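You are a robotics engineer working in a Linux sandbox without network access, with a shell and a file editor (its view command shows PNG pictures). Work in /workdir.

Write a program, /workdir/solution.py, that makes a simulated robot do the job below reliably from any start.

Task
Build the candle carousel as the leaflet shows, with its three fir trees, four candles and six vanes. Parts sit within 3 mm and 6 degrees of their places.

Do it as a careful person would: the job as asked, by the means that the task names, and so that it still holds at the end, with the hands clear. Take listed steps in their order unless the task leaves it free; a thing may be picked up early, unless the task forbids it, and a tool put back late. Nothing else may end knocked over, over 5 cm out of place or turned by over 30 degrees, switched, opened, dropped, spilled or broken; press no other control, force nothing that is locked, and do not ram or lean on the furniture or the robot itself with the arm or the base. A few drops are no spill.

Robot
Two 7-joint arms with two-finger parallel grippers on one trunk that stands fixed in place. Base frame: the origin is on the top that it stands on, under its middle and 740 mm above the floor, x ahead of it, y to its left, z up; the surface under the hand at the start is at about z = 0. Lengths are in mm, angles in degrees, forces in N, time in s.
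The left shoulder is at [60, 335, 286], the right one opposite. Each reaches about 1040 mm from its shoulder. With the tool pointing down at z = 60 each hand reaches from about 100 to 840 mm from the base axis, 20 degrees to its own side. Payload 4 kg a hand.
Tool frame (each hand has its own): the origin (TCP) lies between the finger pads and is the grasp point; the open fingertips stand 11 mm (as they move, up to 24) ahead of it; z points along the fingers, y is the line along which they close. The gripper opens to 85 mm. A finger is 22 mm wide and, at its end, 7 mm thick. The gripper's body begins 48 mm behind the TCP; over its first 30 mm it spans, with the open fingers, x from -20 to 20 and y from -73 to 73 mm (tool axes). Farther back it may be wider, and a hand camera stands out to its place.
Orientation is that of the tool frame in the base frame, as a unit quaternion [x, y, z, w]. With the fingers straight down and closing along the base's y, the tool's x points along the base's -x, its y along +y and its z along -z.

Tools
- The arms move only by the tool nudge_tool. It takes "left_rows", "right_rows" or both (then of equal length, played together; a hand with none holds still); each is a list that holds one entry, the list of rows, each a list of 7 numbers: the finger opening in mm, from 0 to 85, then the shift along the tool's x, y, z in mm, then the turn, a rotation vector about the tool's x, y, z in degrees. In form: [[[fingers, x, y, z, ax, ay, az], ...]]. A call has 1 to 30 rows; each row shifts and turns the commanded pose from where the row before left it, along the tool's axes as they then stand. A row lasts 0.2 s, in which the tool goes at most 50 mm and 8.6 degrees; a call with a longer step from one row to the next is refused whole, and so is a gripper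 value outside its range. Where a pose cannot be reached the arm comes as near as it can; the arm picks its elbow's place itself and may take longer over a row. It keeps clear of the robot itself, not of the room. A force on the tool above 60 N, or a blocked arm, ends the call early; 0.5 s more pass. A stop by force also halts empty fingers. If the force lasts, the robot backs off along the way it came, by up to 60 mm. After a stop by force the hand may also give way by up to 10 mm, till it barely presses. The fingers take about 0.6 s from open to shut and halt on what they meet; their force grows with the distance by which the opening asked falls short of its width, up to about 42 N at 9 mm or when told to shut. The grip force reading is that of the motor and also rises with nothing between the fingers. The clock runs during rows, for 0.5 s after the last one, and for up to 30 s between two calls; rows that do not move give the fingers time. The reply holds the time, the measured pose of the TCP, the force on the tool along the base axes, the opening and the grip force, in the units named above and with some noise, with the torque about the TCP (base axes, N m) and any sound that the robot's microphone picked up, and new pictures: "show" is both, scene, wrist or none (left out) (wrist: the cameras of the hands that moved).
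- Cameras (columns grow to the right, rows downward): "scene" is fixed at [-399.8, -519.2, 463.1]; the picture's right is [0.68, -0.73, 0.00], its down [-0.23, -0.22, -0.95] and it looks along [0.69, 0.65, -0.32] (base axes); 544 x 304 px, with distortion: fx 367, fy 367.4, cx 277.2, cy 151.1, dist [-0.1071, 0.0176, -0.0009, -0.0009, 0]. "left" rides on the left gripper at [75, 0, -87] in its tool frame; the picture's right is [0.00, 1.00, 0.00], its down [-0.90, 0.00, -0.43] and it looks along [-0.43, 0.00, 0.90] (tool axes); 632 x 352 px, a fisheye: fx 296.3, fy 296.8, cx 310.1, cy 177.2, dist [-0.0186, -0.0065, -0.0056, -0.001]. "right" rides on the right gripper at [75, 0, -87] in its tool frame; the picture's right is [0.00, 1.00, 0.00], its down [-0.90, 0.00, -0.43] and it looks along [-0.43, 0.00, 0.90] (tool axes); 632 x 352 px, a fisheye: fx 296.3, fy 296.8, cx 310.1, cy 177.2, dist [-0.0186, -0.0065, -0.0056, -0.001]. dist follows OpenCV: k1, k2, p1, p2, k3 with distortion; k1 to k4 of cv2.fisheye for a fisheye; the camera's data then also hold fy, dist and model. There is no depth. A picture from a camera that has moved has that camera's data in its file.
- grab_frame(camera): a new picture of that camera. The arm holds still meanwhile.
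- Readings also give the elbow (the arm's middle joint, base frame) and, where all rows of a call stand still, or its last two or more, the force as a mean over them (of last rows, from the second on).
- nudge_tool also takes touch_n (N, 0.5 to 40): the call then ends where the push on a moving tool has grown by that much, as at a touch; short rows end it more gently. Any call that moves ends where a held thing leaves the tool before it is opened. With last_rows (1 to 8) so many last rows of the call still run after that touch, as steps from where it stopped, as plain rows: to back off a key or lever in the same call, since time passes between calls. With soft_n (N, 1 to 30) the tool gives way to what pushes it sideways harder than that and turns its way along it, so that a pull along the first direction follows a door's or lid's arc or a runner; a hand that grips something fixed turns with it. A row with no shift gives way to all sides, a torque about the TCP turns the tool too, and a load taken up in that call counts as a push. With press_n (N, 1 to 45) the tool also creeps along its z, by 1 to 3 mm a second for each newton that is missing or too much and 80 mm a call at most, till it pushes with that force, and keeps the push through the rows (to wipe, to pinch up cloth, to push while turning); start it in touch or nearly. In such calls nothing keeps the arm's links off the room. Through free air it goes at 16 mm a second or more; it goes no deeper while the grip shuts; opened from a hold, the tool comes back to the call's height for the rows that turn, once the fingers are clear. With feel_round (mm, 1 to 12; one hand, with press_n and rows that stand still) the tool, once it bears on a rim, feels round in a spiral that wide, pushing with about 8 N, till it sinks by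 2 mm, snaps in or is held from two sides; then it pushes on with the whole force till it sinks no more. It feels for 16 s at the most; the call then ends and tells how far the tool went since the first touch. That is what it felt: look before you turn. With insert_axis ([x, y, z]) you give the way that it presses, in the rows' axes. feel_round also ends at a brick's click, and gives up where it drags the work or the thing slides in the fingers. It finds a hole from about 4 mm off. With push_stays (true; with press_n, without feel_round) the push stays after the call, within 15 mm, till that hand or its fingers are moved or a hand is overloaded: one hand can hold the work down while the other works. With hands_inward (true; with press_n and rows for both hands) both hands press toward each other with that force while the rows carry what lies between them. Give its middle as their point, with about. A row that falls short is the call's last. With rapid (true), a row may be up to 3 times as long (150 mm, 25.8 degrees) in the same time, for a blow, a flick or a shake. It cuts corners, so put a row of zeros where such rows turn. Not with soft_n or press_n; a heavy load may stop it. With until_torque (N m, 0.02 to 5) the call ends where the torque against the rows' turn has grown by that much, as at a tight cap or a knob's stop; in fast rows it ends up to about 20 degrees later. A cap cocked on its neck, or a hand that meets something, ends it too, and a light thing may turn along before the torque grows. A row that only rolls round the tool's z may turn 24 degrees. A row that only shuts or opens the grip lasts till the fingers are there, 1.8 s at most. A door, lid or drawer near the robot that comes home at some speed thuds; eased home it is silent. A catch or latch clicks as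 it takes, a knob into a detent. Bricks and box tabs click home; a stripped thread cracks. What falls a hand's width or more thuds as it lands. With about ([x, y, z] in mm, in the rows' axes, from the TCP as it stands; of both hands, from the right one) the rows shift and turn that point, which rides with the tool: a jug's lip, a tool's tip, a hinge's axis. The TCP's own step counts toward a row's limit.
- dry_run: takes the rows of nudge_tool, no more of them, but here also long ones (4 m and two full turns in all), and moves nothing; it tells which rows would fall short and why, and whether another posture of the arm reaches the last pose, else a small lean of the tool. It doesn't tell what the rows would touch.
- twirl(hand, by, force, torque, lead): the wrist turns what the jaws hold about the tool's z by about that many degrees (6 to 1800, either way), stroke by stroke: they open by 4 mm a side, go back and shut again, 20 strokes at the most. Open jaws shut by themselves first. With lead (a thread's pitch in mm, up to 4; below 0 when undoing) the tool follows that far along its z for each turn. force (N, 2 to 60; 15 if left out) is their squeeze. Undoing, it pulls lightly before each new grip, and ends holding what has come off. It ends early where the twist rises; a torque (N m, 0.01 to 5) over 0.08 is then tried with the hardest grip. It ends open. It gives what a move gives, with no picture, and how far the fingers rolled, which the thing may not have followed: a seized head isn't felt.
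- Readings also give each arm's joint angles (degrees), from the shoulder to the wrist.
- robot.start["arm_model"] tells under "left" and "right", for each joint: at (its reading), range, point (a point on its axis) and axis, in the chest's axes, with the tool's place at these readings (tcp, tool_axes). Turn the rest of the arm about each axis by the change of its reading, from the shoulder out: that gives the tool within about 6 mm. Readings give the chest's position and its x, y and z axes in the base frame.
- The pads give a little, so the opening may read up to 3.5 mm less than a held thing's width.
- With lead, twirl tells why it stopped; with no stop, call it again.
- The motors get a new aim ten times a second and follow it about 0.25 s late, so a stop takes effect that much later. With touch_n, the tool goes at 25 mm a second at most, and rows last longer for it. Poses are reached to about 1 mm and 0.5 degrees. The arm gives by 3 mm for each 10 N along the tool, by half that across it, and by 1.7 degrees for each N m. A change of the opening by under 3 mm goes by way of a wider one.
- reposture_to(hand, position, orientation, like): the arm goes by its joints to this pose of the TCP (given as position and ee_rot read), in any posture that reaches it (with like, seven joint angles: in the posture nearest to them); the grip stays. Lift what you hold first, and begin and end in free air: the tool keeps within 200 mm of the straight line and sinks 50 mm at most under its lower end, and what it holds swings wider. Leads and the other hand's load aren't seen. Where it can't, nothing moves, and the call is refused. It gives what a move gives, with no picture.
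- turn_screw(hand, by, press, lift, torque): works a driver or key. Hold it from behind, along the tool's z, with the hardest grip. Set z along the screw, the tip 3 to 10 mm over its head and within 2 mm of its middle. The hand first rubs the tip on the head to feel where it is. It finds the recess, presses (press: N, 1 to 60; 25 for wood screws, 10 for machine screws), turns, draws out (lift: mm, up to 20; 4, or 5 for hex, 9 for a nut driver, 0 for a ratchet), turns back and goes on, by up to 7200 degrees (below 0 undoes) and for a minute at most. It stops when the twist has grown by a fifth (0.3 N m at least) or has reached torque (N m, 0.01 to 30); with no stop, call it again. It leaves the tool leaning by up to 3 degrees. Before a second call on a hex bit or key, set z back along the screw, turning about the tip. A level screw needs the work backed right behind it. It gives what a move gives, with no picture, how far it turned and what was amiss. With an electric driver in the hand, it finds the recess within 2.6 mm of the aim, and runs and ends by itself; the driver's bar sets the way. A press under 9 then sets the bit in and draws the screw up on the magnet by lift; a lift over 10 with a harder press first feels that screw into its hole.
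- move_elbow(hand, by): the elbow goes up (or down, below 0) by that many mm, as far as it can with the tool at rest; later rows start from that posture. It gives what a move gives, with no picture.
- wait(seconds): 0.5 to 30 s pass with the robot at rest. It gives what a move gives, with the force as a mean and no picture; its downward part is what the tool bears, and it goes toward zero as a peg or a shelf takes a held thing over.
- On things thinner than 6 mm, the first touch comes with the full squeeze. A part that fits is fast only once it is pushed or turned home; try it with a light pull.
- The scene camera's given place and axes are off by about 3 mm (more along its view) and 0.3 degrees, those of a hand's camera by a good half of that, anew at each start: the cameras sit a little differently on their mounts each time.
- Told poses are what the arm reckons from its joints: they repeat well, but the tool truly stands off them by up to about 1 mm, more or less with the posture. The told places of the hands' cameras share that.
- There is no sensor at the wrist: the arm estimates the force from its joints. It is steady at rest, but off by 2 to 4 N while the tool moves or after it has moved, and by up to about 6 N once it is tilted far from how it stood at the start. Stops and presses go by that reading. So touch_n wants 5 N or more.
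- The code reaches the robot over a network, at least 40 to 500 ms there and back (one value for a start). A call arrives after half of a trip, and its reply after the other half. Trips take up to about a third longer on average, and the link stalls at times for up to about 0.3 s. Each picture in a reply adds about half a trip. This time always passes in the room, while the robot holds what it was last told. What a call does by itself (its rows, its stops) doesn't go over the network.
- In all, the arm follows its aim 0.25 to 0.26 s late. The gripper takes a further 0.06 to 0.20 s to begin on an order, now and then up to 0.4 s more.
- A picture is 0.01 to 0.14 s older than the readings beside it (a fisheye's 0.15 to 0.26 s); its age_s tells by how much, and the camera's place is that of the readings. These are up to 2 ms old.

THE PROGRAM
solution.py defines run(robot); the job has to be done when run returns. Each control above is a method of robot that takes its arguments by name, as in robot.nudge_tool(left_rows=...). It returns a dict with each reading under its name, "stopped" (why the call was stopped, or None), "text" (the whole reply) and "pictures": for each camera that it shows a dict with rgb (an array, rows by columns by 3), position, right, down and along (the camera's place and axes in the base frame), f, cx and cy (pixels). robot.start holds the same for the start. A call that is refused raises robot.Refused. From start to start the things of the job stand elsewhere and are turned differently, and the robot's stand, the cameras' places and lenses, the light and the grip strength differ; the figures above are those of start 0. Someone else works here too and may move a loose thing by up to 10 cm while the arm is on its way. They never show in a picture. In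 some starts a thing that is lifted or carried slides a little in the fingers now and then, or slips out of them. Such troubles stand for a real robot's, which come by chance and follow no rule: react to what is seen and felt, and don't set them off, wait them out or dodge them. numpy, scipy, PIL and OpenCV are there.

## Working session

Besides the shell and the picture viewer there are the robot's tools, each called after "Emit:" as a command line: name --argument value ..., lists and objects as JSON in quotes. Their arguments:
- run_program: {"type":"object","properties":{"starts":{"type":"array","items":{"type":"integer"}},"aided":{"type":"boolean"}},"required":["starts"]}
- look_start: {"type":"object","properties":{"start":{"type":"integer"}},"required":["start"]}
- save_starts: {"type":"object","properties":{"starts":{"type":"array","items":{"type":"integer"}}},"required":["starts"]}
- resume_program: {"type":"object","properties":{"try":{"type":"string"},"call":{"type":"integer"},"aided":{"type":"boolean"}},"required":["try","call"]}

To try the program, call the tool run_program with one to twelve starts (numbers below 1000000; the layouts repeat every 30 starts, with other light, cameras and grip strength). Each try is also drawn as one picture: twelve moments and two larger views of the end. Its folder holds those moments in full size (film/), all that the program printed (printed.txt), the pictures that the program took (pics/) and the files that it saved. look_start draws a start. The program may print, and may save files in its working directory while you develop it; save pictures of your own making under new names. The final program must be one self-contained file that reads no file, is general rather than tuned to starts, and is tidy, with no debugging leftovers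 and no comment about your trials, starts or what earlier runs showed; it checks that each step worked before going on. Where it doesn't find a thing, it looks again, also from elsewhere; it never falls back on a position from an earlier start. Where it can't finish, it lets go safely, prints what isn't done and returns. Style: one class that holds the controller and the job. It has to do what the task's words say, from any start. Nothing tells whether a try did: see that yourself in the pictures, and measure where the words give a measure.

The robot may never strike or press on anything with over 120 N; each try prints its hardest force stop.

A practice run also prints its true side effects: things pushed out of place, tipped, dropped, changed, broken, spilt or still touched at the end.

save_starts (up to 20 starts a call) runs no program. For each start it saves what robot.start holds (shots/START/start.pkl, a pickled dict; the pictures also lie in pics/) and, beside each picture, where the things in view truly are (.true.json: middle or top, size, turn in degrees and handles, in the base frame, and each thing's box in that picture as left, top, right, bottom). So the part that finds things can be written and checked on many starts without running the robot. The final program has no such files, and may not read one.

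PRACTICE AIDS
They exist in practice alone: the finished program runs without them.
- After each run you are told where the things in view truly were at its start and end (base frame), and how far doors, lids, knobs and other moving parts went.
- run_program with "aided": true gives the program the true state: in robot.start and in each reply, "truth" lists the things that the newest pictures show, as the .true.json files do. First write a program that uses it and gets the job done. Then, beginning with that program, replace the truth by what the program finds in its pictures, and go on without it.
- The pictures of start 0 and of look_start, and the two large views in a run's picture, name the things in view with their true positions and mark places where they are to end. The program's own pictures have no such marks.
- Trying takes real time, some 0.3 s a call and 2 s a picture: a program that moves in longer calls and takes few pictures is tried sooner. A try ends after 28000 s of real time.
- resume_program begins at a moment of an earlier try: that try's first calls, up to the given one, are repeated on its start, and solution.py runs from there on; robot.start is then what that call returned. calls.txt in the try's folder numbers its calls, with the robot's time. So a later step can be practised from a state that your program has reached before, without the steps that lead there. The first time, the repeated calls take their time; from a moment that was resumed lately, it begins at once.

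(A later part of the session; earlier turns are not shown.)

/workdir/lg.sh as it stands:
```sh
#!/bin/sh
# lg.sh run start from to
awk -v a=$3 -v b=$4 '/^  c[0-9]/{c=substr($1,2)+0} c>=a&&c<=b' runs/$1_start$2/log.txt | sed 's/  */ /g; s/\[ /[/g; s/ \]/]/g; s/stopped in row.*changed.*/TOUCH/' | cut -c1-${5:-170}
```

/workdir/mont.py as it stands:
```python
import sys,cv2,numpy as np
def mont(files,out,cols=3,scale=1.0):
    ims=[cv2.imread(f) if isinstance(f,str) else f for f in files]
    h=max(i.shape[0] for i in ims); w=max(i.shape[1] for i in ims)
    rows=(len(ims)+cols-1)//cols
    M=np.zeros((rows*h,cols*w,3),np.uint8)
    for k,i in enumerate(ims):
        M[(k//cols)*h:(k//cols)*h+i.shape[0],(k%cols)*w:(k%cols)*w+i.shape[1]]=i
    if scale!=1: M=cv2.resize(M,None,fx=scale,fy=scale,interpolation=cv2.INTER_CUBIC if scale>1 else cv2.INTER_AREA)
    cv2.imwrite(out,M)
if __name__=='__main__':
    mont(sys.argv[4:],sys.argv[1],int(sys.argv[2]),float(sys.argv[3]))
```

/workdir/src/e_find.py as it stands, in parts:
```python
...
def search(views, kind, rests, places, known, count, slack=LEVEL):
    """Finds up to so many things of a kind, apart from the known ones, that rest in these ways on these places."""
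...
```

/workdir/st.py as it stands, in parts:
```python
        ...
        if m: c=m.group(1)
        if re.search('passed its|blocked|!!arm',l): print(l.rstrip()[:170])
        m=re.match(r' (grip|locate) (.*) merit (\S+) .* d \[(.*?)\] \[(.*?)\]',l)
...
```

Emit:
run_program --starts '[41,42,47,48,49,50,51,52]' --aided true

```text
start 41: the program ran to its end; ended at 2532 s after 1182 calls; force stops 0; side effects: none; picture: runs/013_start41/film.png
truly, at the start (base frame, mm): carousel base middle [394.0, 83.0, 112.0], turned -85.0 degrees; carousel turntable middle [445.0, -154.0, 17.0], turned -99.0 degrees; wooden fir tree middle [603.0, -162.0, 35.0], turned 82.0 degrees; wooden fir tree middle [531.0, -309.0, 35.0], turned 101.0 degrees; wooden fir tree middle [474.0, -318.0, 35.0], turned 24.0 degrees; brass candle socket middle [237.0, -148.0, 15.0], turned -97.0 degrees; small red candle middle [311.0, -91.0, 47.0], turned -86.0 degrees; brass candle socket middle [398.0, -330.0, 15.0], turned -107.0 degrees; small red candle middle [314.0, -141.0, 47.0], turned -86.0 degrees; brass candle socket middle [675.0, -171.0, 15.0], turned 178.0 degrees; small red candle middle [318.0, -191.0, 47.0], turned -86.0 degrees; brass candle socket middle [165.0, -218.0, 15.0], turned 7.0 degrees; small red candle middle [321.0, -241.0, 47.0], turned -86.0 degrees; turned column middle [305.0, 518.0, 55.0], turned -30.0 degrees; fan hub middle [486.0, 304.0, 21.0], turned -96.0 degrees; fan vane middle [520.0, 431.0, 11.0], turned 2.0 degrees
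truly, at the end (base frame, mm): carousel base middle [394.0, 83.0, 112.0], turned -85.0 degrees; carousel turntable middle [395.0, 83.0, 49.0], turned -18.0 degrees; wooden fir tree middle [362.0, 55.0, 71.0], turned 173.0 degrees; wooden fir tree middle [386.0, 126.0, 71.0], turned -117.0 degrees; brass candle socket middle [335.0, 13.0, 31.0], turned 153.0 degrees; small red candle middle [334.0, 14.0, 63.0], turned -81.0 degrees; brass candle socket middle [323.0, 142.0, 31.0], turned -69.0 degrees; brass candle socket middle [465.0, 24.0, 31.0], turned -124.0 degrees; small red candle middle [323.0, 143.0, 63.0], turned -21.0 degrees; brass candle socket middle [454.0, 154.0, 31.0], turned -48.0 degrees; turned column middle [395.0, 83.0, 121.0], turned 165.0 degrees; fan hub middle [394.0, 83.0, 197.0], turned -144.0 degrees; fan vane middle [457.0, 129.0, 198.0], turned 36.0 degrees; fan vane middle [402.0, 6.0, 198.0], turned -84.0 degrees; fan vane middle [331.0, 38.0, 198.0], turned -144.0 degrees; fan vane middle [386.0, 160.0, 198.0], turned 96.0 degrees

start 42: the program ran to its end; ended at 1416 s after 773 calls; force stops 0; side effects: none; picture: runs/013_start42/film.png
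truly, at the start (base frame, mm): carousel base middle [398.0, -50.0, 112.0], turned -97.0 degrees; carousel turntable middle [469.0, -280.0, 17.0], turned -90.0 degrees; wooden fir tree middle [606.0, -309.0, 35.0], turned -17.0 degrees; wooden fir tree middle [243.0, -350.0, 35.0], turned -166.0 degrees; wooden fir tree middle [589.0, -424.0, 35.0], turned -127.0 degrees; brass candle socket middle [129.0, -168.0, 15.0], turned 76.0 degrees; small red candle middle [355.0, -226.0, 47.0], turned -95.0 degrees; brass candle socket middle [430.0, -511.0, 15.0], turned 139.0 degrees; small red candle middle [351.0, -276.0, 47.0], turned -95.0 degrees; brass candle socket middle [476.0, -443.0, 15.0], turned 7.0 degrees; small red candle middle [346.0, -326.0, 47.0], turned -95.0 degrees; brass candle socket middle [489.0, -391.0, 15.0], turned -61.0 degrees; small red candle middle [341.0, -376.0, 47.0], turned -95.0 degrees; turned column middle [705.0, 247.0, 55.0], turned -130.0 degrees; fan hub middle [495.0, 161.0, 21.0], turned -91.0 degrees; fan vane middle [151.0, 242.0, 11.0], turned -13.0 degrees
truly, at the end (base frame, mm): carousel base middle [398.0, -50.0, 112.0], turned -97.0 degrees; carousel turntable middle [397.0, -50.0, 49.0], turned -38.0 degrees; wooden fir tree middle [404.0, -7.0, 71.0], turned -53.0 degrees; wooden fir tree middle [357.0, -66.0, 71.0], turned -14.0 degrees; brass candle socket middle [326.0, -107.0, 31.0], turned 42.0 degrees; small red candle middle [471.0, 8.0, 63.0], turned -102.0 degrees; brass candle socket middle [454.0, -122.0, 31.0], turned -18.0 degrees; small red candle middle [341.0, 23.0, 63.0], turned -73.0 degrees; brass candle socket middle [341.0, 23.0, 31.0], turned 119.0 degrees; small red candle middle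 [326.0, -107.0, 63.0], turned -148.0 degrees; brass candle socket middle [470.0, 8.0, 31.0], turned -107.0 degrees; small red candle middle [454.0, -122.0, 63.0], turned -102.0 degrees; fan hub middle [397.0, -50.0, 197.0], turned -103.0 degrees; fan vane middle [380.0, -125.0, 198.0], turned -103.0 degrees; fan vane middle [472.0, -27.0, 198.0], turned 17.0 degrees; fan vane middle [454.0, -102.0, 198.0], turned -43.0 degrees

start 47: the program ran to its end; ended at 1435 s after 742 calls; force stops 0; side effects: none; picture: runs/013_start47/film.png
truly, at the start (base frame, mm): carousel base middle [393.0, 151.0, 112.0], turned -90.0 degrees; carousel turntable middle [469.0, -80.0, 17.0], turned -90.0 degrees; wooden fir tree middle [589.0, -129.0, 35.0], turned 63.0 degrees; wooden fir tree middle [466.0, -189.0, 35.0], turned 24.0 degrees; wooden fir tree middle [341.0, -276.0, 35.0], turned 70.0 degrees; brass candle socket middle [280.0, -261.0, 15.0], turned 148.0 degrees; small red candle middle [315.0, -50.0, 47.0], turned -75.0 degrees; brass candle socket middle [583.0, -315.0, 15.0], turned -88.0 degrees; small red candle middle [328.0, -99.0, 47.0], turned -75.0 degrees; brass candle socket middle [108.0, -105.0, 15.0], turned -89.0 degrees; small red candle middle [341.0, -147.0, 47.0], turned -75.0 degrees; brass candle socket middle [134.0, 73.0, 15.0], turned -53.0 degrees; small red candle middle [353.0, -195.0, 47.0], turned -75.0 degrees; turned column middle [642.0, 560.0, 55.0], turned -76.0 degrees; fan hub middle [600.0, 456.0, 21.0], turned -170.0 degrees; fan vane middle [166.0, 531.0, 11.0], turned 123.0 degrees
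truly, at the end (base frame, mm): carousel base middle [393.0, 151.0, 112.0], turned -90.0 degrees; carousel turntable middle [393.0, 151.0, 49.0], turned -91.0 degrees; wooden fir tree middle [392.0, 108.0, 71.0], turned 32.0 degrees; wooden fir tree middle [356.0, 174.0, 71.0], turned 160.0 degrees; brass candle socket middle [459.0, 216.0, 31.0], turned -7.0 degrees; small red candle middle [328.0, 217.0, 63.0], turned -24.0 degrees; brass candle socket middle [328.0, 217.0, 31.0], turned -57.0 degrees; small red candle middle [328.0, 86.0, 63.0], turned -45.0 degrees; brass candle socket middle [328.0, 86.0, 31.0], turned 31.0 degrees; small red candle middle [458.0, 86.0, 63.0], turned -16.0 degrees; brass candle socket middle [458.0, 85.0, 31.0], turned -53.0 degrees; small red candle middle [460.0, 216.0, 63.0], turned 15.0 degrees; turned column middle [394.0, 151.0, 121.0], turned -167.0 degrees; fan hub middle [394.0, 151.0, 197.0], turned 179.0 degrees; fan vane middle [434.0, 217.0, 198.0], turned 59.0 degrees; fan vane middle [354.0, 85.0, 198.0], turned -121.0 degrees

start 48: the program ran to its end; ended at 1575 s after 751 calls; force stops 0; side effects: none; picture: runs/013_start48/film.png
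truly, at the start (base frame, mm): carousel base middle [386.0, 436.0, 112.0], turned -88.0 degrees; carousel turntable middle [465.0, 130.0, 17.0], turned 2.0 degrees; wooden fir tree middle [140.0, 49.0, 35.0], turned 163.0 degrees; wooden fir tree middle [578.0, 127.0, 35.0], turned 63.0 degrees; wooden fir tree middle [81.0, 192.0, 35.0], turned 120.0 degrees; brass candle socket middle [292.0, 47.0, 15.0], turned -23.0 degrees; small red candle middle [251.0, 266.0, 47.0], turned -91.0 degrees; brass candle socket middle [477.0, 241.0, 15.0], turned 83.0 degrees; small red candle middle [249.0, 216.0, 47.0], turned -91.0 degrees; brass candle socket middle [124.0, 266.0, 15.0], turned 180.0 degrees; small red candle middle [248.0, 166.0, 47.0], turned -91.0 degrees; brass candle socket middle [534.0, 5.0, 15.0], turned -162.0 degrees; small red candle middle [247.0, 116.0, 47.0], turned -91.0 degrees; turned column middle [495.0, 816.0, 55.0], turned 158.0 degrees; fan hub middle [495.0, 656.0, 21.0], turned -91.0 degrees; fan vane middle [82.0, 623.0, 11.0], turned -124.0 degrees
truly, at the end (base frame, mm): carousel base middle [386.0, 436.0, 112.0], turned -88.0 degrees; carousel turntable middle [386.0, 436.0, 49.0], turned 62.0 degrees; wooden fir tree middle [343.0, 434.0, 71.0], turned -45.0 degrees; wooden fir tree middle [409.0, 399.0, 71.0], turned 155.0 degrees; wooden fir tree middle [406.0, 474.0, 71.0], turned -117.0 degrees; brass candle socket middle [449.0, 504.0, 31.0], turned -81.0 degrees; small red candle middle [454.0, 373.0, 63.0], turned -119.0 degrees; brass candle socket middle [318.0, 499.0, 31.0], turned 86.0 degrees; small red candle middle [450.0, 504.0, 63.0], turned -60.0 degrees; brass candle socket middle [323.0, 369.0, 31.0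], turned 10.0 degrees; small red candle middle [318.0, 499.0, 63.0], turned -90.0 degrees; brass candle socket middle [454.0, 373.0, 31.0], turned 110.0 degrees; small red candle middle [322.0, 368.0, 63.0], turned -30.0 degrees; turned column middle [386.0, 436.0, 121.0], turned 100.0 degrees; fan hub middle [386.0, 436.0, 197.0], turned -89.0 degrees; fan vane middle [320.0, 395.0, 198.0], turned -149.0 degrees

start 49: the program ran to its end; ended at 1582 s after 815 calls; force stops 0; side effects: none; picture: runs/013_start49/film.png
truly, at the start (base frame, mm): carousel base middle [363.0, 268.0, 112.0], turned -90.0 degrees; carousel turntable middle [469.0, 20.0, 17.0], turned -90.0 degrees; wooden fir tree middle [67.0, 79.0, 35.0], turned 158.0 degrees; wooden fir tree middle [383.0, -159.0, 35.0], turned 131.0 degrees; wooden fir tree middle [452.0, -100.0, 35.0], turned 128.0 degrees; brass candle socket middle [344.0, 102.0, 15.0], turned 14.0 degrees; small red candle middle [305.0, 38.0, 47.0], turned -101.0 degrees; brass candle socket middle [620.0, -121.0, 15.0], turned 54.0 degrees; small red candle middle [296.0, -11.0, 47.0], turned -101.0 degrees; brass candle socket middle [462.0, -213.0, 15.0], turned -77.0 degrees; small red candle middle [286.0, -60.0, 47.0], turned -101.0 degrees; brass candle socket middle [70.0, 183.0, 15.0], turned 172.0 degrees; small red candle middle [277.0, -109.0, 47.0], turned -101.0 degrees; turned column middle [495.0, 556.0, 55.0], turned -43.0 degrees; fan hub middle [495.0, 445.0, 21.0], turned -90.0 degrees; fan vane middle [108.0, 531.0, 11.0], turned -156.0 degrees
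truly, at the end (base frame, mm): carousel base middle [362.0, 268.0, 112.0], turned -90.0 degrees; carousel turntable middle [363.0, 269.0, 49.0], turned -62.0 degrees; wooden fir tree middle [384.0, 231.0, 71.0], turned 35.0 degrees; wooden fir tree middle [320.0, 270.0, 71.0], turned -109.0 degrees; wooden fir tree middle [386.0, 306.0, 71.0], turned 157.0 degrees; brass candle socket middle [428.0, 333.0, 31.0], turned 53.0 degrees; small red candle middle [428.0, 202.0, 63.0], turned -41.0 degrees; brass candle socket middle [297.0, 334.0, 31.0], turned 113.0 degrees; small red candle middle [429.0, 333.0, 63.0], turned -11.0 degrees; brass candle socket middle [297.0, 204.0, 31.0], turned 53.0 degrees; small red candle middle [297.0, 205.0, 63.0], turned -101.0 degrees; brass candle socket middle [428.0, 203.0, 31.0], turned -156.0 degrees; small red candle middle [297.0, 333.0, 63.0], turned -70.0 degrees; turned column middle [362.0, 269.0, 121.0], turned -99.0 degrees; fan hub middle [362.0, 269.0, 197.0], turned -121.0 degrees; fan vane middle [325.0, 337.0, 198.0], turned 119.0 degrees

start 50: the program ran to its end; ended at 1604 s after 837 calls; force stops 0; side effects: carousel vane is still touched; picture: runs/013_start50/film.png
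truly, at the start (base frame, mm): carousel base middle [403.0, 358.0, 112.0], turned -83.0 degrees; carousel turntable middle [429.0, 145.0, 17.0], turned 87.0 degrees; wooden fir tree middle [332.0, 72.0, 35.0], turned -175.0 degrees; wooden fir tree middle [556.0, 47.0, 35.0], turned -126.0 degrees; wooden fir tree middle [263.0, -95.0, 35.0], turned 101.0 degrees; brass candle socket middle [429.0, 30.0, 15.0], turned 147.0 degrees; small red candle middle [256.0, 177.0, 47.0], turned -91.0 degrees; brass candle socket middle [163.0, -19.0, 15.0], turned 63.0 degrees; small red candle middle [255.0, 127.0, 47.0], turned -91.0 degrees; brass candle socket middle [154.0, 60.0, 15.0], turned -94.0 degrees; small red candle middle [254.0, 77.0, 47.0], turned -91.0 degrees; brass candle socket middle [506.0, -81.0, 15.0], turned 179.0 degrees; small red candle middle [253.0, 27.0, 47.0], turned -91.0 degrees; turned column middle [525.0, 728.0, 55.0], turned 113.0 degrees; fan hub middle [615.0, 701.0, 21.0], turned -21.0 degrees; fan vane middle [150.0, 472.0, 11.0], turned 14.0 degrees
truly, at the end (base frame, mm): carousel base middle [403.0, 358.0, 112.0], turned -83.0 degrees; carousel turntable middle [403.0, 358.0, 49.0], turned 97.0 degrees; wooden fir tree middle [443.0, 341.0, 71.0], turned -138.0 degrees; wooden fir tree middle [397.0, 400.0, 71.0], turned 62.0 degrees; wooden fir tree middle [373.0, 326.0, 72.0], turned -74.0 degrees; brass candle socket middle [475.0, 300.0, 31.0], turned -146.0 degrees; small red candle middle [476.0, 300.0, 63.0], turned -24.0 degrees; brass candle socket middle [330.0, 415.0, 31.0], turned -172.0 degrees; small red candle middle [461.0, 430.0, 63.0], turned 5.0 degrees; brass candle socket middle [460.0, 430.0, 31.0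], turned 63.0 degrees; small red candle middle [345.0, 285.0, 63.0], turned -86.0 degrees; brass candle socket middle [345.0, 285.0, 31.0], turned -3.0 degrees; small red candle middle [329.0, 415.0, 63.0], turned -54.0 degrees; turned column middle [402.0, 357.0, 121.0], turned 34.0 degrees; fan hub middle [595.0, 596.0, 21.0], turned -42.0 degrees; fan vane middle [314.0, 341.0, 42.0], turned -85.0 degrees

start 51: the program ran to its end; ended at 1713 s after 849 calls; force stops 0; side effects: none; picture: runs/013_start51/film.png
truly, at the start (base frame, mm): carousel base middle [348.0, 81.0, 112.0], turned -81.0 degrees; carousel turntable middle [397.0, -150.0, 17.0], turned -91.0 degrees; wooden fir tree middle [540.0, -194.0, 35.0], turned -103.0 degrees; wooden fir tree middle [275.0, -111.0, 35.0], turned -52.0 degrees; wooden fir tree middle [435.0, -316.0, 35.0], turned 12.0 degrees; brass candle socket middle [287.0, -261.0, 15.0], turned 66.0 degrees; small red candle middle [181.0, -95.0, 47.0], turned -79.0 degrees; brass candle socket middle [102.0, 38.0, 15.0], turned 67.0 degrees; small red candle middle [191.0, -144.0, 47.0], turned -79.0 degrees; brass candle socket middle [314.0, -352.0, 15.0], turned -174.0 degrees; small red candle middle [201.0, -193.0, 47.0], turned -79.0 degrees; brass candle socket middle [497.0, -301.0, 15.0], turned -63.0 degrees; small red candle middle [211.0, -242.0, 47.0], turned -79.0 degrees; turned column middle [148.0, 312.0, 55.0], turned 7.0 degrees; fan hub middle [441.0, 280.0, 21.0], turned -99.0 degrees; fan vane middle [138.0, 443.0, 11.0], turned 16.0 degrees
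truly, at the end (base frame, mm): carousel base middle [348.0, 81.0, 112.0], turned -81.0 degrees; carousel turntable middle [348.0, 81.0, 49.0], turned -22.0 degrees; wooden fir tree middle [314.0, 55.0, 71.0], turned -5.0 degrees; wooden fir tree middle [342.0, 124.0, 71.0], turned 177.0 degrees; wooden fir tree middle [388.0, 65.0, 71.0], turned -68.0 degrees; brass candle socket middle [422.0, 27.0, 31.0], turned 15.0 degrees; small red candle middle [293.0, 8.0, 63.0], turned -100.0 degrees; brass candle socket middle [403.0, 156.0, 31.0], turned 107.0 degrees; small red candle middle [421.0, 28.0, 63.0], turned -70.0 degrees; brass candle socket middle [293.0, 8.0, 31.0], turned -15.0 degrees; small red candle middle [403.0, 156.0, 63.0], turned 20.0 degrees; brass candle socket middle [273.0, 136.0, 31.0], turned 66.0 degrees; small red candle middle [273.0, 136.0, 63.0], turned 20.0 degrees; turned column middle [348.0, 81.0, 121.0], turned -85.0 degrees; fan hub middle [348.0, 81.0, 197.0], turned 165.0 degrees; fan vane middle [328.0, 156.0, 198.0], turned 105.0 degrees

start 52: the program ran to its end; ended at 298 s after 135 calls; force stops 0; side effects: none; picture: runs/013_start52/film.png
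truly, at the start (base frame, mm): carousel base middle [323.0, 176.0, 112.0], turned -5.0 degrees; carousel turntable middle [400.0, -33.0, 17.0], turned -96.0 degrees; wooden fir tree middle [65.0, -159.0, 35.0], turned -69.0 degrees; wooden fir tree middle [283.0, -237.0, 35.0], turned 53.0 degrees; wooden fir tree middle [540.0, -171.0, 35.0], turned 69.0 degrees; brass candle socket middle [145.0, 194.0, 15.0], turned 167.0 degrees; small red candle middle [232.0, 9.0, 47.0], turned -91.0 degrees; brass candle socket middle [412.0, -201.0, 15.0], turned -20.0 degrees; small red candle middle [231.0, -41.0, 47.0], turned -91.0 degrees; brass candle socket middle [492.0, -263.0, 15.0], turned 141.0 degrees; small red candle middle [230.0, -91.0, 47.0], turned -91.0 degrees; brass candle socket middle [149.0, 267.0, 15.0], turned 26.0 degrees; small red candle middle [229.0, -141.0, 47.0], turned -91.0 degrees; turned column middle [480.0, 478.0, 55.0], turned -13.0 degrees; fan hub middle [344.0, 620.0, 21.0], turned -142.0 degrees; fan vane middle [215.0, 581.0, 29.0], turned 92.0 degrees
truly, at the end (base frame, mm): carousel base middle [323.0, 177.0, 112.0], turned -5.0 degrees; carousel turntable middle [323.0, 177.0, 49.0], turned -96.0 degrees; wooden fir tree middle [-39.0, -158.0, 14.0], turned -97.0 degrees; small red candle middle [232.0, 9.0, 47.0], turned -91.0 degrees; brass candle socket middle [412.0, -201.0, 15.0], turned -20.0 degrees; small red candle middle [231.0, -41.0, 47.0], turned -91.0 degrees; brass candle socket middle [492.0, -263.0, 15.0], turned 141.0 degrees; small red candle middle [230.0, -91.0, 47.0], turned -91.0 degrees; small red candle middle [229.0, -141.0, 47.0], turned -91.0 degrees; turned column middle [480.0, 478.0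, 55.0], turned -13.0 degrees; fan hub middle [344.0, 620.0, 21.0], turned -142.0 degrees; fan vane middle [215.0, 581.0, 29.0], turned 92.0 degrees; fan vane middle [-6.0, 463.0, 11.0], turned 139.0 degrees; fan vane middle [526.0, 620.0, 11.0], turned 80.0 degrees
```

```bash
cd /workdir; python3 - <<'E'
s=open('st.py').read()
s=s.replace("        if re.search('passed its","        if 'held thing left the tool;' in l or re.match(r'!! Setback: the \\w+ left the|!! nopick',l): continue\n        l=re.sub(r'(?<=\\S) +',' ',l)\n        if re.search('passed its")
open('st.py','w').write(s)
E
python3 st.py 013 | cut -c1-150; grep -c drift runs/013*/log.txt
```

```text
== 013_start41
  44 DROP turntable [393.5 82.9 273. ] [95. 0.2 -0.1]
  67 SEEK got 0.84 [393. 83.8 32.3] [-18.5 0. 0. ] seated cpu 1
  99 DROP carried tree [ 457. -216.8 88.7] [51.5 -3.1 1.1]
  111 SEEK got 0.60 [ 461.8 -194.8 21.2] [-108.9 79. -180. ] cpu 3
  147 grip tree 0.84 [-0.1  0.5  3.6] [-0.3 -4.3  0.6]
  193 SEEK got 0.59 [ 222.3 -211.3 30.6] [ 179.7 -0. -180. ] cpu 6
  231 SEEK got 0.52 [ 160.9 -326.3 9.4] [68.9 75. -0. ] cpu 5
  c237 556s r gl [ 675. -171.1 110.3] err [ 0.5 -0.5 0. ] F [-0.1 0.7 -1.1] gap 48.4 !!arm 15
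  c240 563s r gl [ 675. -171.1 110.3] err [ 0.1 0.2 -0.7] F [-1.8 3. -0.5] gap 27.6 !!arm 15
  262 !! Setback: the right hand did not get hold of the socket
  275 SEEK got 0.81 [ 456.9 -355. -0.3] [ 0. -0. 0.] cpu 4
  359 DROP socket [ 161.5 -326.2 26. ] [69.4 75. 0.4]
  363 grip socket 0.42 [-12.1   0.1  -1.2] [  0.  -30.2  -0.1]
  443 !! Setback: the socket does not go in
  445 grip socket 0.55 [ 3.9 -0.1  8. ] [-0.2  7.5  0.3]
  448 grip socket 0.63 [20.2  0.7 -8.1] [-0.4 57.3 -0. ]
  461 locate socket 0.17 [0. 0. 0.] [0. 0. 0.]
  461 !! Setback: the socket is not where it should be
  475 SEEK got 0.64 [451.1 155.2 23.8] [ 0.9 3.6 16. ] cpu 3
  475 !! SHOVE socket [451.1 155.2 23.8] [ 0.9 3.6 16. ] False cpu 11
  479 locate socket 0.57 [ 2.  -0.6 -0.2] [ 0.4 -1.6 -5.7]
  566 DROP carried candle [454. 153.9 117.8] [-25.4 0. -0.2]
  584 SEEK got 0.65 [452.3 154.5 25.6] [4.7 0. 0. ] seated cpu 1
  595 DROP column [304.4 518. 64.9] [-0.1 0. 0. ]
  610 SEEK got 0.80 [303.7 518.8 0.4] [-0. 0. 0.] cpu 2
  641 DROP hub [485.4 304.2 54.9] [23.7 0.1 -0.2]
  654 SEEK got 0.86 [484. 304.6 0.8] [16.8 -0. 0. ] cpu 19
  662 DROP hub [484.5 303.9 36.8] [16.6 -0.1 0.2]
  675 SEEK got 0.84 [482.4 304.2 1.2] [24.1 -0. 0. ] cpu 20
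  c832 1769s l gl {'touch_n': 9} [166.9 311. 27.4] err [0.1 0.4 0.9] F [ 1. -2.2 -1.4] gap 22.0 !!arm 13
  c833 1771s l gl [166.9 311. 27.4] err [-0. 0.4 0.7] F [ 1.2 -2.3 -1.8] gap 8.1 !!arm 13
  863 SEEK got 0.70 [145.4 311.5 6.9] [ 47.2 -5.1 -82. ] cpu 14
  1060 SEEK got 0.88 [ 487.1 -134.3 21.2] [172.1 -0. 124.2] cpu 14
  1180 locate vane 0.44 [-0.9  3.2  2.1] [-0. -0.  0.]
  1180 !! inspected: least 0.44 vane, highest 1.5 socket vanes [182.9 182.5 183.1 181.1 181.5 181.9]
  1182 !! The carousel is built.
  END 2532 s sim, 2210 s real, 1182 calls | in 19 meet 12 setd 0 ref 0 vane@819:-1.4/9 vane@1009:-1.4/9 vane@1154:-1.4/63
== 013_start42
  50 SEEK got 0.69 [ 350.2 -287.9 6.1] [ 0. -0.4 -8.8] cpu 3
  109 grip tree 0.81 [1.8 0.1 3.5] [-0.2 -2.5 -0. ]
  c153 310s l gl {'touch_n': 9} [ 129. -167. 40.6] err [-0.3 -0.5 -0.5] F [-0.6 -0.5 1. ] gap 48.3 !!arm 9
  c154 312s l gl [ 129. -167. 40.6] err [ 0.2 -0.5 -0.2] F [-0.8 -1.4 0.2] gap 0.0 !!arm 10
  c155 313s l gl [ 129. -167. 40.6] err [ 0.2 -0.5 -0.2] F [-0.7 -1.4 0.2] gap 48.3 !!arm 10
  155 !! Setback: the left hand did not get hold of the socket
  180 SEEK got 0.74 [136.3 -94.1 -0.3] [0. 0. 0.] cpu 6
  267 locate socket 0.40 [ 0.4 -0.7  0.5] [0. 0. 0.]
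  287 locate socket 0.43 [-0.5 -1.3  0.5] [0. 0. 0.]
  308 grip candle 0.94 [ 8.3 -0.8 -2.4] [ 0.9  8.9 -0.2]
  331 DROP candle [ 345.2 -326.4 71.9] [0. 0.1 0.1]
  344 SEEK got 0.82 [ 345.3 -326.2 8.6] [ 0. 0. -0.] cpu 3
  400 DROP column [397. -49.9 244.9] [-66.9 -0.3 -0.1]
  426 SEEK got 0.74 [397.8 -49.9 65.4] [-6.9 0. -0. ] seated cpu 1
  447 locate hub 0.91 [-0.2  0.4  0.1] [ 0.  -0.  -6.7]
  771 !! inspected: least 0.60 tree, highest 2.9 socket vanes [182.3 181.9 181.8 182.7 181.6 181.7]
  773 !! The carousel is built.
  END 1416 s sim, 1296 s real, 773 calls | in 19 meet 8 setd 0 ref 0 candle@317:-3.1/3 vane@471:-1.3/9 vane@537:1.4/9 vane@567:-0.8/9 vane@676:-1.4/9
== 013_start47
  c1 2s l gl [453.2 300.5 400. ] err [-0.6 0.1 0.3] F [ 0.5 0.2 -0.9] gap 85.2 !!arm -63
  c6 16s l rep [455.3 291.6 373.9] err [-0. -0.1 -0.5] F [ 1.3 -1.1 -0.6] gap 85.2 !!arm -3
  82 DROP tree [ 467.2 -187.1 34.3] [ 0.2 -0. 0.1]
  96 SEEK got 0.63 [ 467. -187.9 0. ] [ 0. -0. 0.] cpu 2
  249 DROP candle [316.3 -49.6 68.3] [ 0.2 -0.1 0.1]
  275 SEEK got 0.78 [315.5 -50.6 8.4] [-0. 0. 0.] cpu 4
  576 grip vane 0.65 [ 5.5 -0.2 -3.3] [0.2 6.4 0.8]
  686 grip vane 0.90 [-1.9  0.1  0.8] [-0.8 -5.6 -0.3]
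  703 grip vane 0.89 [7.5 0.1 1.4] [-0.2  2.8 -0.4]
  739 !! inspected: least 0.52 tree, highest 1.4 socket vanes [182.7 182.4 182. 182.3 183.1 182.4]
  742 !! The carousel is built.
  END 1435 s sim, 1318 s real, 742 calls | in 20 meet 10 setd 0 ref 0 vane@474:-0.3/9 vane@609:-0.1/9
== 013_start48
  40 DROP turntable [463.6 129.1 54.2] [ 2.1 -0.1 0.2]
  59 SEEK got 0.76 [464. 128. 10.1] [ 60.4 0.6 178.4] cpu 11
  59 !! SHOVE turntable [464. 128. 10.1] [ 60.4 0.6 178.4] False cpu 0
  59 !! Setback: no hand can get at the turntable
  76 SEEK got 0.76 [464.4 127.7 -1.2] [-5.8 0. 0. ] cpu 12
  207 !! Setback: the left hand did not get hold of the socket
  220 SEEK got 0.76 [ 96.7 171.8 -0.3] [ 0. 0. -0.] cpu 6
  270 locate socket 0.10 [0. 0. 0.] [0. 0. 0.]
  270 !! Setback: the socket is not where it should be
  286 SEEK got 0.77 [ 96.9 171.9 -0.2] [0. 0. 0.] cpu 5
  437 DROP hub [494.5 655.5 37.8] [29.4 0.1 -0. ]
  452 SEEK got 0.84 [493.6 656.6 1.3] [29.4 -0. 0. ] cpu 16
  749 !! inspected: least 0.51 socket, highest 1.2 socket vanes [182.7 182.6 182.2 182.6 183.2 183. ]
  751 !! The carousel is built.
  END 1575 s sim, 1341 s real, 751 calls | in 20 meet 8 setd 0 ref 0 vane@577:-0.8/9
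== 013_start49
 found socket 0.32 [343.5 101.7 -0.1] [ 0. -0. -0.]
  134 !! Setback: the left hand did not get hold of the socket
  153 SEEK got 0.56 [385.8 68.4 -0.3] [ 0. -0. -0.] cpu 5
  189 DROP socket [ 619.3 -121.1 51.6] [-0.3 0. -0.3]
  204 SEEK got 0.65 [ 632.1 -129.8 9.2] [-6.8 75. -0. ] cpu 4
  380 DROP column [495.3 556.2 48.2] [ 0.1 -0.2 -0. ]
  397 SEEK got 0.78 [495.9 556. 0.3] [-0. -0. 0.] cpu 2
  425 DROP hub [494.5 445.1 54.7] [-29.9 -0.1 -0.1]
  436 SEEK got 0.84 [496.4 444.8 1.4] [20.7 -0. 0. ] cpu 13
  495 grip vane 0.75 [ 1.8  0.1 -3.4] [ 0.3 -0.6  0.9]
  500 DROP carried vane [467.1 47.5 221. ] [-90.2 -28.4 -90.3]
  519 SEEK got 0.72 [469.8 11.8 4.8] [165.8 -5.1 -82. ] cpu 14
  812 !! inspected: least 0.45 socket, highest 1.9 socket vanes [182. 182.6 181.8 181.9 183. 183. ]
  815 !! The carousel is built.
  END 1582 s sim, 1442 s real, 815 calls | in 20 meet 12 setd 0 ref 0 vane@478:-1.1/9 vane@573:-0.4/9 vane@687:-0.6/9
== 013_start50
  38 !! Setback: the left hand did not get hold of the turntable
  56 SEEK got 0.81 [388.3 170.4 0.1] [-33.1 -0. 0. ] cpu 11
  340 DROP column [406.9 369. 271.8] [-23.2 -0. -0.2]
  343 !! Setback: the left hand did not get to its goal:
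  356 SEEK got 0.69 [406.6 463.2 44.7] [-105.3 73.1 -159.8] cpu 3
  409 SEEK got 0.29 [400. 357.3 176.6] [28.2 -0. -0. ] seated cpu 0
  452 locate hub 0.12 [0. 0. 0.] [0. 0. 0.]
  452 !! Setback: the hub is not where it should be
  461 locate vane 0.00 [0. 0. 0.] [0. 0. 0.]
  461 SEEK got 0.65 [587.1 583.9 39.2] [-49.5 4.4 172.3] cpu 10
  465 SEEK got 0.50 [430.3 547.1 4. ] [ 0.8 -5.1 -82. ] cpu 6
  517 LAYDOWN
  548 SEEK got 0.87 [465.9 27.7 3.9] [137.3 9.7 -40.4] cpu 11
  548 !! SHOVE hub [587.1 583.9 39.2] [-49.5 4.4 172.3] False cpu 4
  548 !! Setback: no hand can get at the hub
  559 SEEK got 0.31 [400.5 358.3 176.1] [24.6 -0. -0. ] seated cpu 0
  563 locate vane 0.00 [0. 0. 0.] [0. 0. 0.]
  563 !! Setback: the vane is not where it should be
  603 !! Setback: the vane is not to be seen
  613 DROP carried vane [306.3 608.7 155.9] [-88.6 3.8 -0.2]
  628 SEEK got 0.91 [374. 625.6 4.8] [-156.1 -5.1 -82. ] cpu 13
  675 DROP carried vane [368.8 343. 250.8] [-155.5 0.1 0. ]
  691 SEEK got 0.63 [312.7 389.5 56.6] [-85.1 -1.7 175.5] cpu 20
  743 locate hub 0.09 [0. 0. 0.] [0. 0. 0.]
  743 !! Setback: the hub is not where it should be
  752 locate vane 0.00 [0. 0. 0.] [0. 0. 0.]
  752 SEEK got 0.65 [587.1 583.5 39.4] [-48.9 5.8 173. ] cpu 10
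  773 SEEK got 0.21 [559.5 249.4 6. ] [122.9 -90. 0. ] cpu 15
  827 LAYDOWN
  827 !! Setback: there is no free spot for the vane
  828 LAYDOWN
  828 !! Setback: there is no free spot for the vane
  829 LAYDOWN
  829 !! Setback: there is no free spot for the vane
  830 LAYDOWN
  831 LAYDOWN
  832 LAYDOWN
  832 LAYDOWN
  837 !! Not done: 1 x hub, 6 x vane not in place.
  END 1604 s sim, 1489 s real, 837 calls | in 13 meet 14 setd 0 ref 0
== 013_start51
  c47 121s r gl {'touch_n': 9} [339.8 79.3 65.7] err [1.2 0.8 4.8] F [-0.9 -0.8 3.9] gap 26.9 stopped in row the force on the tool changed b !!arm -2
  c48 122s r gl [339.8 79.3 70.5] err [ 1.2 0.8 -0.1] F [ 1.1 -0.4 3.9] gap 37.1 !!arm -2
  59 DROP tree [ 274.9 -112.8 53.1] [0.1 0.1 0.2]
  74 SEEK got 0.54 [ 226.4 -138.6 21.1] [109.5 79. 180. ] cpu 3
  123 grip tree 0.79 [3.1 1.  4.4] [ 0.  11.5 -0.5]
  355 locate vane 0.83 [18.3 53.   0. ] [-1.8 20.2 -2.8]
  355 SEEK got 0.85 [240.4 230.7 15.6] [-4. 90. 0.] cpu 4
  393 DROP hub [345.6 98.4 273.6] [-21.6 -0.2 -0.1]
  413 SEEK got 0.83 [368.1 255.6 0.1] [ 1.4 -0. -0. ] cpu 19
  435 locate hub 0.85 [ 0.   0.6 -0.1] [-0.  -0.   5.8]
  507 locate vane 0.84 [ 5.6 -1.6  0.1] [  1.6 -17.8   2.5]
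  691 DROP carried vane [ 354.2 -110.3 178.5] [-170. -10.8 19.7]
  707 SEEK got 0.77 [ 368.3 -185.6 30.2] [-166. -0. 162.3] cpu 12
  778 grip vane 0.92 [-1.5 -1.   2.8] [-2.3  5.   0.2]
  801 grip vane 0.91 [3.7 0.1 2.6] [ 0.1  1.8 -0.1]
  847 !! inspected: least 0.47 tree, highest 2.3 socket vanes [182.1 183. 183.8 182.1 181.4 182. ]
  849 !! The carousel is built.
  END 1713 s sim, 1641 s real, 849 calls | in 20 meet 14 setd 0 ref 0 vane@499:-0.7/9 vane@764:-0.8/9
== 013_start52
  111 DROP tree [ 62.2 -158.5 70.6] [ 0.2 0. -0.1]
  131 SEEK got 0.53 [ -5.6 -158.3 20.9] [ -0.3 79. -180. ] cpu 1
  135 !! Setback: there is no free way for the right hand
  135 !! Setback: there is no free way for the right hand
  135 !! SHOVE tree [ -5.6 -158.3 20.9] [ -0.3 79. -180. ] False cpu 0
  135 !! Setback: there is no free way for the right hand
  135 !! SHOVE tree [ -5.6 -158.3 20.9] [ -0.3 79. -180. ] False cpu 0
  135 !! SHOVE tree [ -5.6 -158.3 20.9] [ -0.3 79. -180. ] False cpu 0
  135 !! Not done: 1 x tree, 4 x socket, 4 x candle, 1 x column, 1 x hub, 6 x vane not in place.
  END 298 s sim, 548 s real, 135 calls | in 3 meet 0 setd 0 ref 0
runs/013_start41/log.txt:3
runs/013_start42/log.txt:0
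runs/013_start47/log.txt:1
runs/013_start48/log.txt:0
runs/013_start49/log.txt:0
runs/013_start50/log.txt:2
runs/013_start51/log.txt:0
runs/013_start52/log.txt:0
```

```bash
cd /workdir; grep -A3 -m2 "PICK tree \[  -5.6" runs/013_start52/log.txt | cut -c1-200; ./lg.sh 013 50 394 409 140 | grep -v " rep "; ./lg.sh 013 41 1086 1096 150; grep LOWERED runs/013_start41/log.txt | tail -3; python3 vw.py 013:50 -r 455 457 459 461 013:52 -r $(grep look runs/013_start52/log.txt | tail -1 | cut -c4-6) 013:41 -z $(./lg.sh 013 41 1086 1096 150 | grep look | tail -1 | cut -c3-6)
```

```text
PICK tree [  -5.6 -158.3   20.9] right grip 5 [ -55.3 -158.1   26. ] [179.7  51.  180. ] cost 2.2 cpu 7.3
  c132 286s r gl  [ 180.  -308.5  420. ] err [ 0.1 -0.2  0. ] F [ 0.8  2.  -1.4] gap 43.5  
 noroute right [-40.4 -21.1   1.2 107.1 -19.1 110.1 127.5] [154.1  41.3   0.  116.7  20.8  71.3   9.9] [(7, -81)] arm 170 goal 413
 noroute right [-40.4 -21.1   1.2 107.1 -19.1 110.1 127.5] [154.1  41.3   0.  116.7  20.8  71.3   9.9] [(7, -81)] arm 170 goal 413
--
PICK tree [  -5.6 -158.3   20.9] right grip 5 [ -55.3 -158.1   26. ] [179.7  51.  180. ] cost 2.2 cpu 7.0
 noroute right [ -0.8 -14.8  -0.1  69.6  -0.6  62.3   0.6] [154.1  41.3   0.  116.7  20.8  71.3   9.9] [(6, 2), (7, -81)] arm 126 goal 413
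 noroute right [ -0.8 -14.8  -0.1  69.6  -0.6  62.3   0.6] [154.1  41.3   0.  116.7  20.8  71.3   9.9] [(6, 2), (7, -81)] arm 126 goal 413
 noroute right [ -0.8 -14.8  -0.1  69.6  -0.6  62.3   0.6] [154.1  41.3   0.  116.7  20.8  71.3   9.9] [(6, 2), (7, -81)] arm 126 goal 413
 c394 729s l gl [614.5 701.3 49.5] err [0. -0.3 0.7] F [0.7 -0.9 -2.] gap 20.4 
 c395 730s l gl [614.5 701.3 139.5] err [-0.1 -0. 0.9] F [0.1 0.4 -3.2] gap 20.4 
 c396 look l
 grip hub merit 0.98 at [0.5 0.3 49.7] d [0.5 0.3 0.7] [-0.4 0.1 5.5]
PUT hub left [402.7 357.2 227.6] [-107.7 0.1 -179.6] cost 1.0
 drift 257 [-26.4 41. -1.7 57.8 1.4 81.2 95.2] [-9.4 5.7 0. 89.7 -0.1 84.1 117.1]
!! Setback: the hub left the left hand
SEEK hub [588.4 583.9 196.5] [-45.8 0.3 -0.4]
 drift 144 [-26.5 41.1 -1.7 57.7 1.3 81.3 95.2] [-10.2 23.2 0. 81.9 25.9 72. -87.3]
!! Setback: the left hand did not get to its goal: stopped (left hand): the held thing left the tool; the commanded pose is now the measured
SEEK hub [588.4 583.9 196.5] [-45.8 0.3 -0.4]
 c402 747s l gl [522. 543.9 310.] err [0.3 -0.2 -0.2] F [0.7 -1.3 -0.8] gap 85.3 
 c403 look l
 c405 look l
 c407 look l
 c409 look l
SEEK got 0.29 [400. 357.3 176.6] [28.2 -0. -0.] seated cpu 0
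PICK vane [226.4 376.9 4.2] left grip 66 [251.5 355.1 30.5] [83.7 5.1 -163.] cost 4.2 cpu 0.4
 c1086 2354s l rep [487.3 -128.2 269.2] err [0.1 0.1 0.8] F [0.7 -1.5 0.3] gap 12.1 
 c1087 2356s l rep [438.6 -71.5 396.] err [-0.2 -0. 0.5] F [1.3 -1.3 -0.3] gap 12.1 
 c1088 2360s l rep [414.5 -34.6 331.] err [0.1 0.1 0.1] F [0.9 0.4 1.] gap 12.1 
 c1089 2364s l rep [413.9 13.6 288.2] err [-0.3 -0.1 0.2] F [0.6 0.1 -1.1] gap 12.1 
 c1090 2367s l rep [437.4 60.8 267.7] err [-0.5 -0.1 -0.2] F [1.9 -0.5 -0.4] gap 12.1 
 c1091 look l
 grip vane merit 0.80 at [11.5 0.1 43.] d [-0.1 -0. 0.2] [-0. -0. 0.1]
 locate hub merit 0.77 [393.9 82.8 176.8] [-25.8 0. -0.] d [-0.1 0.3 0.2] [-0. 0. 0.4]
 c1092 2370s l gl [430.1 65.1 250.6] err [-0.3 0.4 -0.1] F [1.5 -0.7 0.8] gap 12.1 
 c1093 2373s l gl {'touch_n': 7} [430.1 65.1 234.6] err [-0.1 -0.1 6.3] F [-0.5 -1.8 1.5] gap 12.1 TOUCH
 c1094 2374s l gl [430.1 65.1 244.9] err [-0.5 -0.1 0.3] F [-0.6 -1.7 -0.2] gap 12.1 
 c1095 2375s l gl [429.2 65.5 244.9] err [-0.5 0.5 0.1] F [-0.5 -1.7 -0.1] gap 12.1 
 c1096 2377s l gl {'touch_n': 7} [429.2 65.5 234.6] err [0. -0.3 6.3] F [-0.6 -0.8 1.4] gap 12.1 TOUCH
 LOWERED vane height -0.9 calls 3 off [ 0.  -0.3]
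 LOWERED vane height -1.4 calls 9 off [0.7 0.4]
 LOWERED vane height -1.4 calls 63 off [0.6 1.8]Traceback (most recent call last):
  File "/workdir/vw.py", line 30, in <module>
    else: ims.append(pic(get(run,int(a)),[] if 'r' in mode or 'l' in mode else None,'l' in mode,*((2,(158,110,474,286)) if 'z' in mode else ())))
                         ~~~^^^^^^^^^^^^
  File "/workdir/vw.py", line 15, in get
    v=Record(**recs(run)[c]);im=cv2.imdecode(v.png,-1);v.image=im[...,:3].astype(np.float32);v.usable=im[...,3].copy();v.colours,v.warmth=colours(v.image,v.usable)
               ~~~~~~~~~^^^
KeyError: 455
```

```bash
cd /workdir; python3 vw.py 013:50 -r 403 405 407 409 013:52 -r 131 013:41 -z 1091
```

```text
(no output)
```

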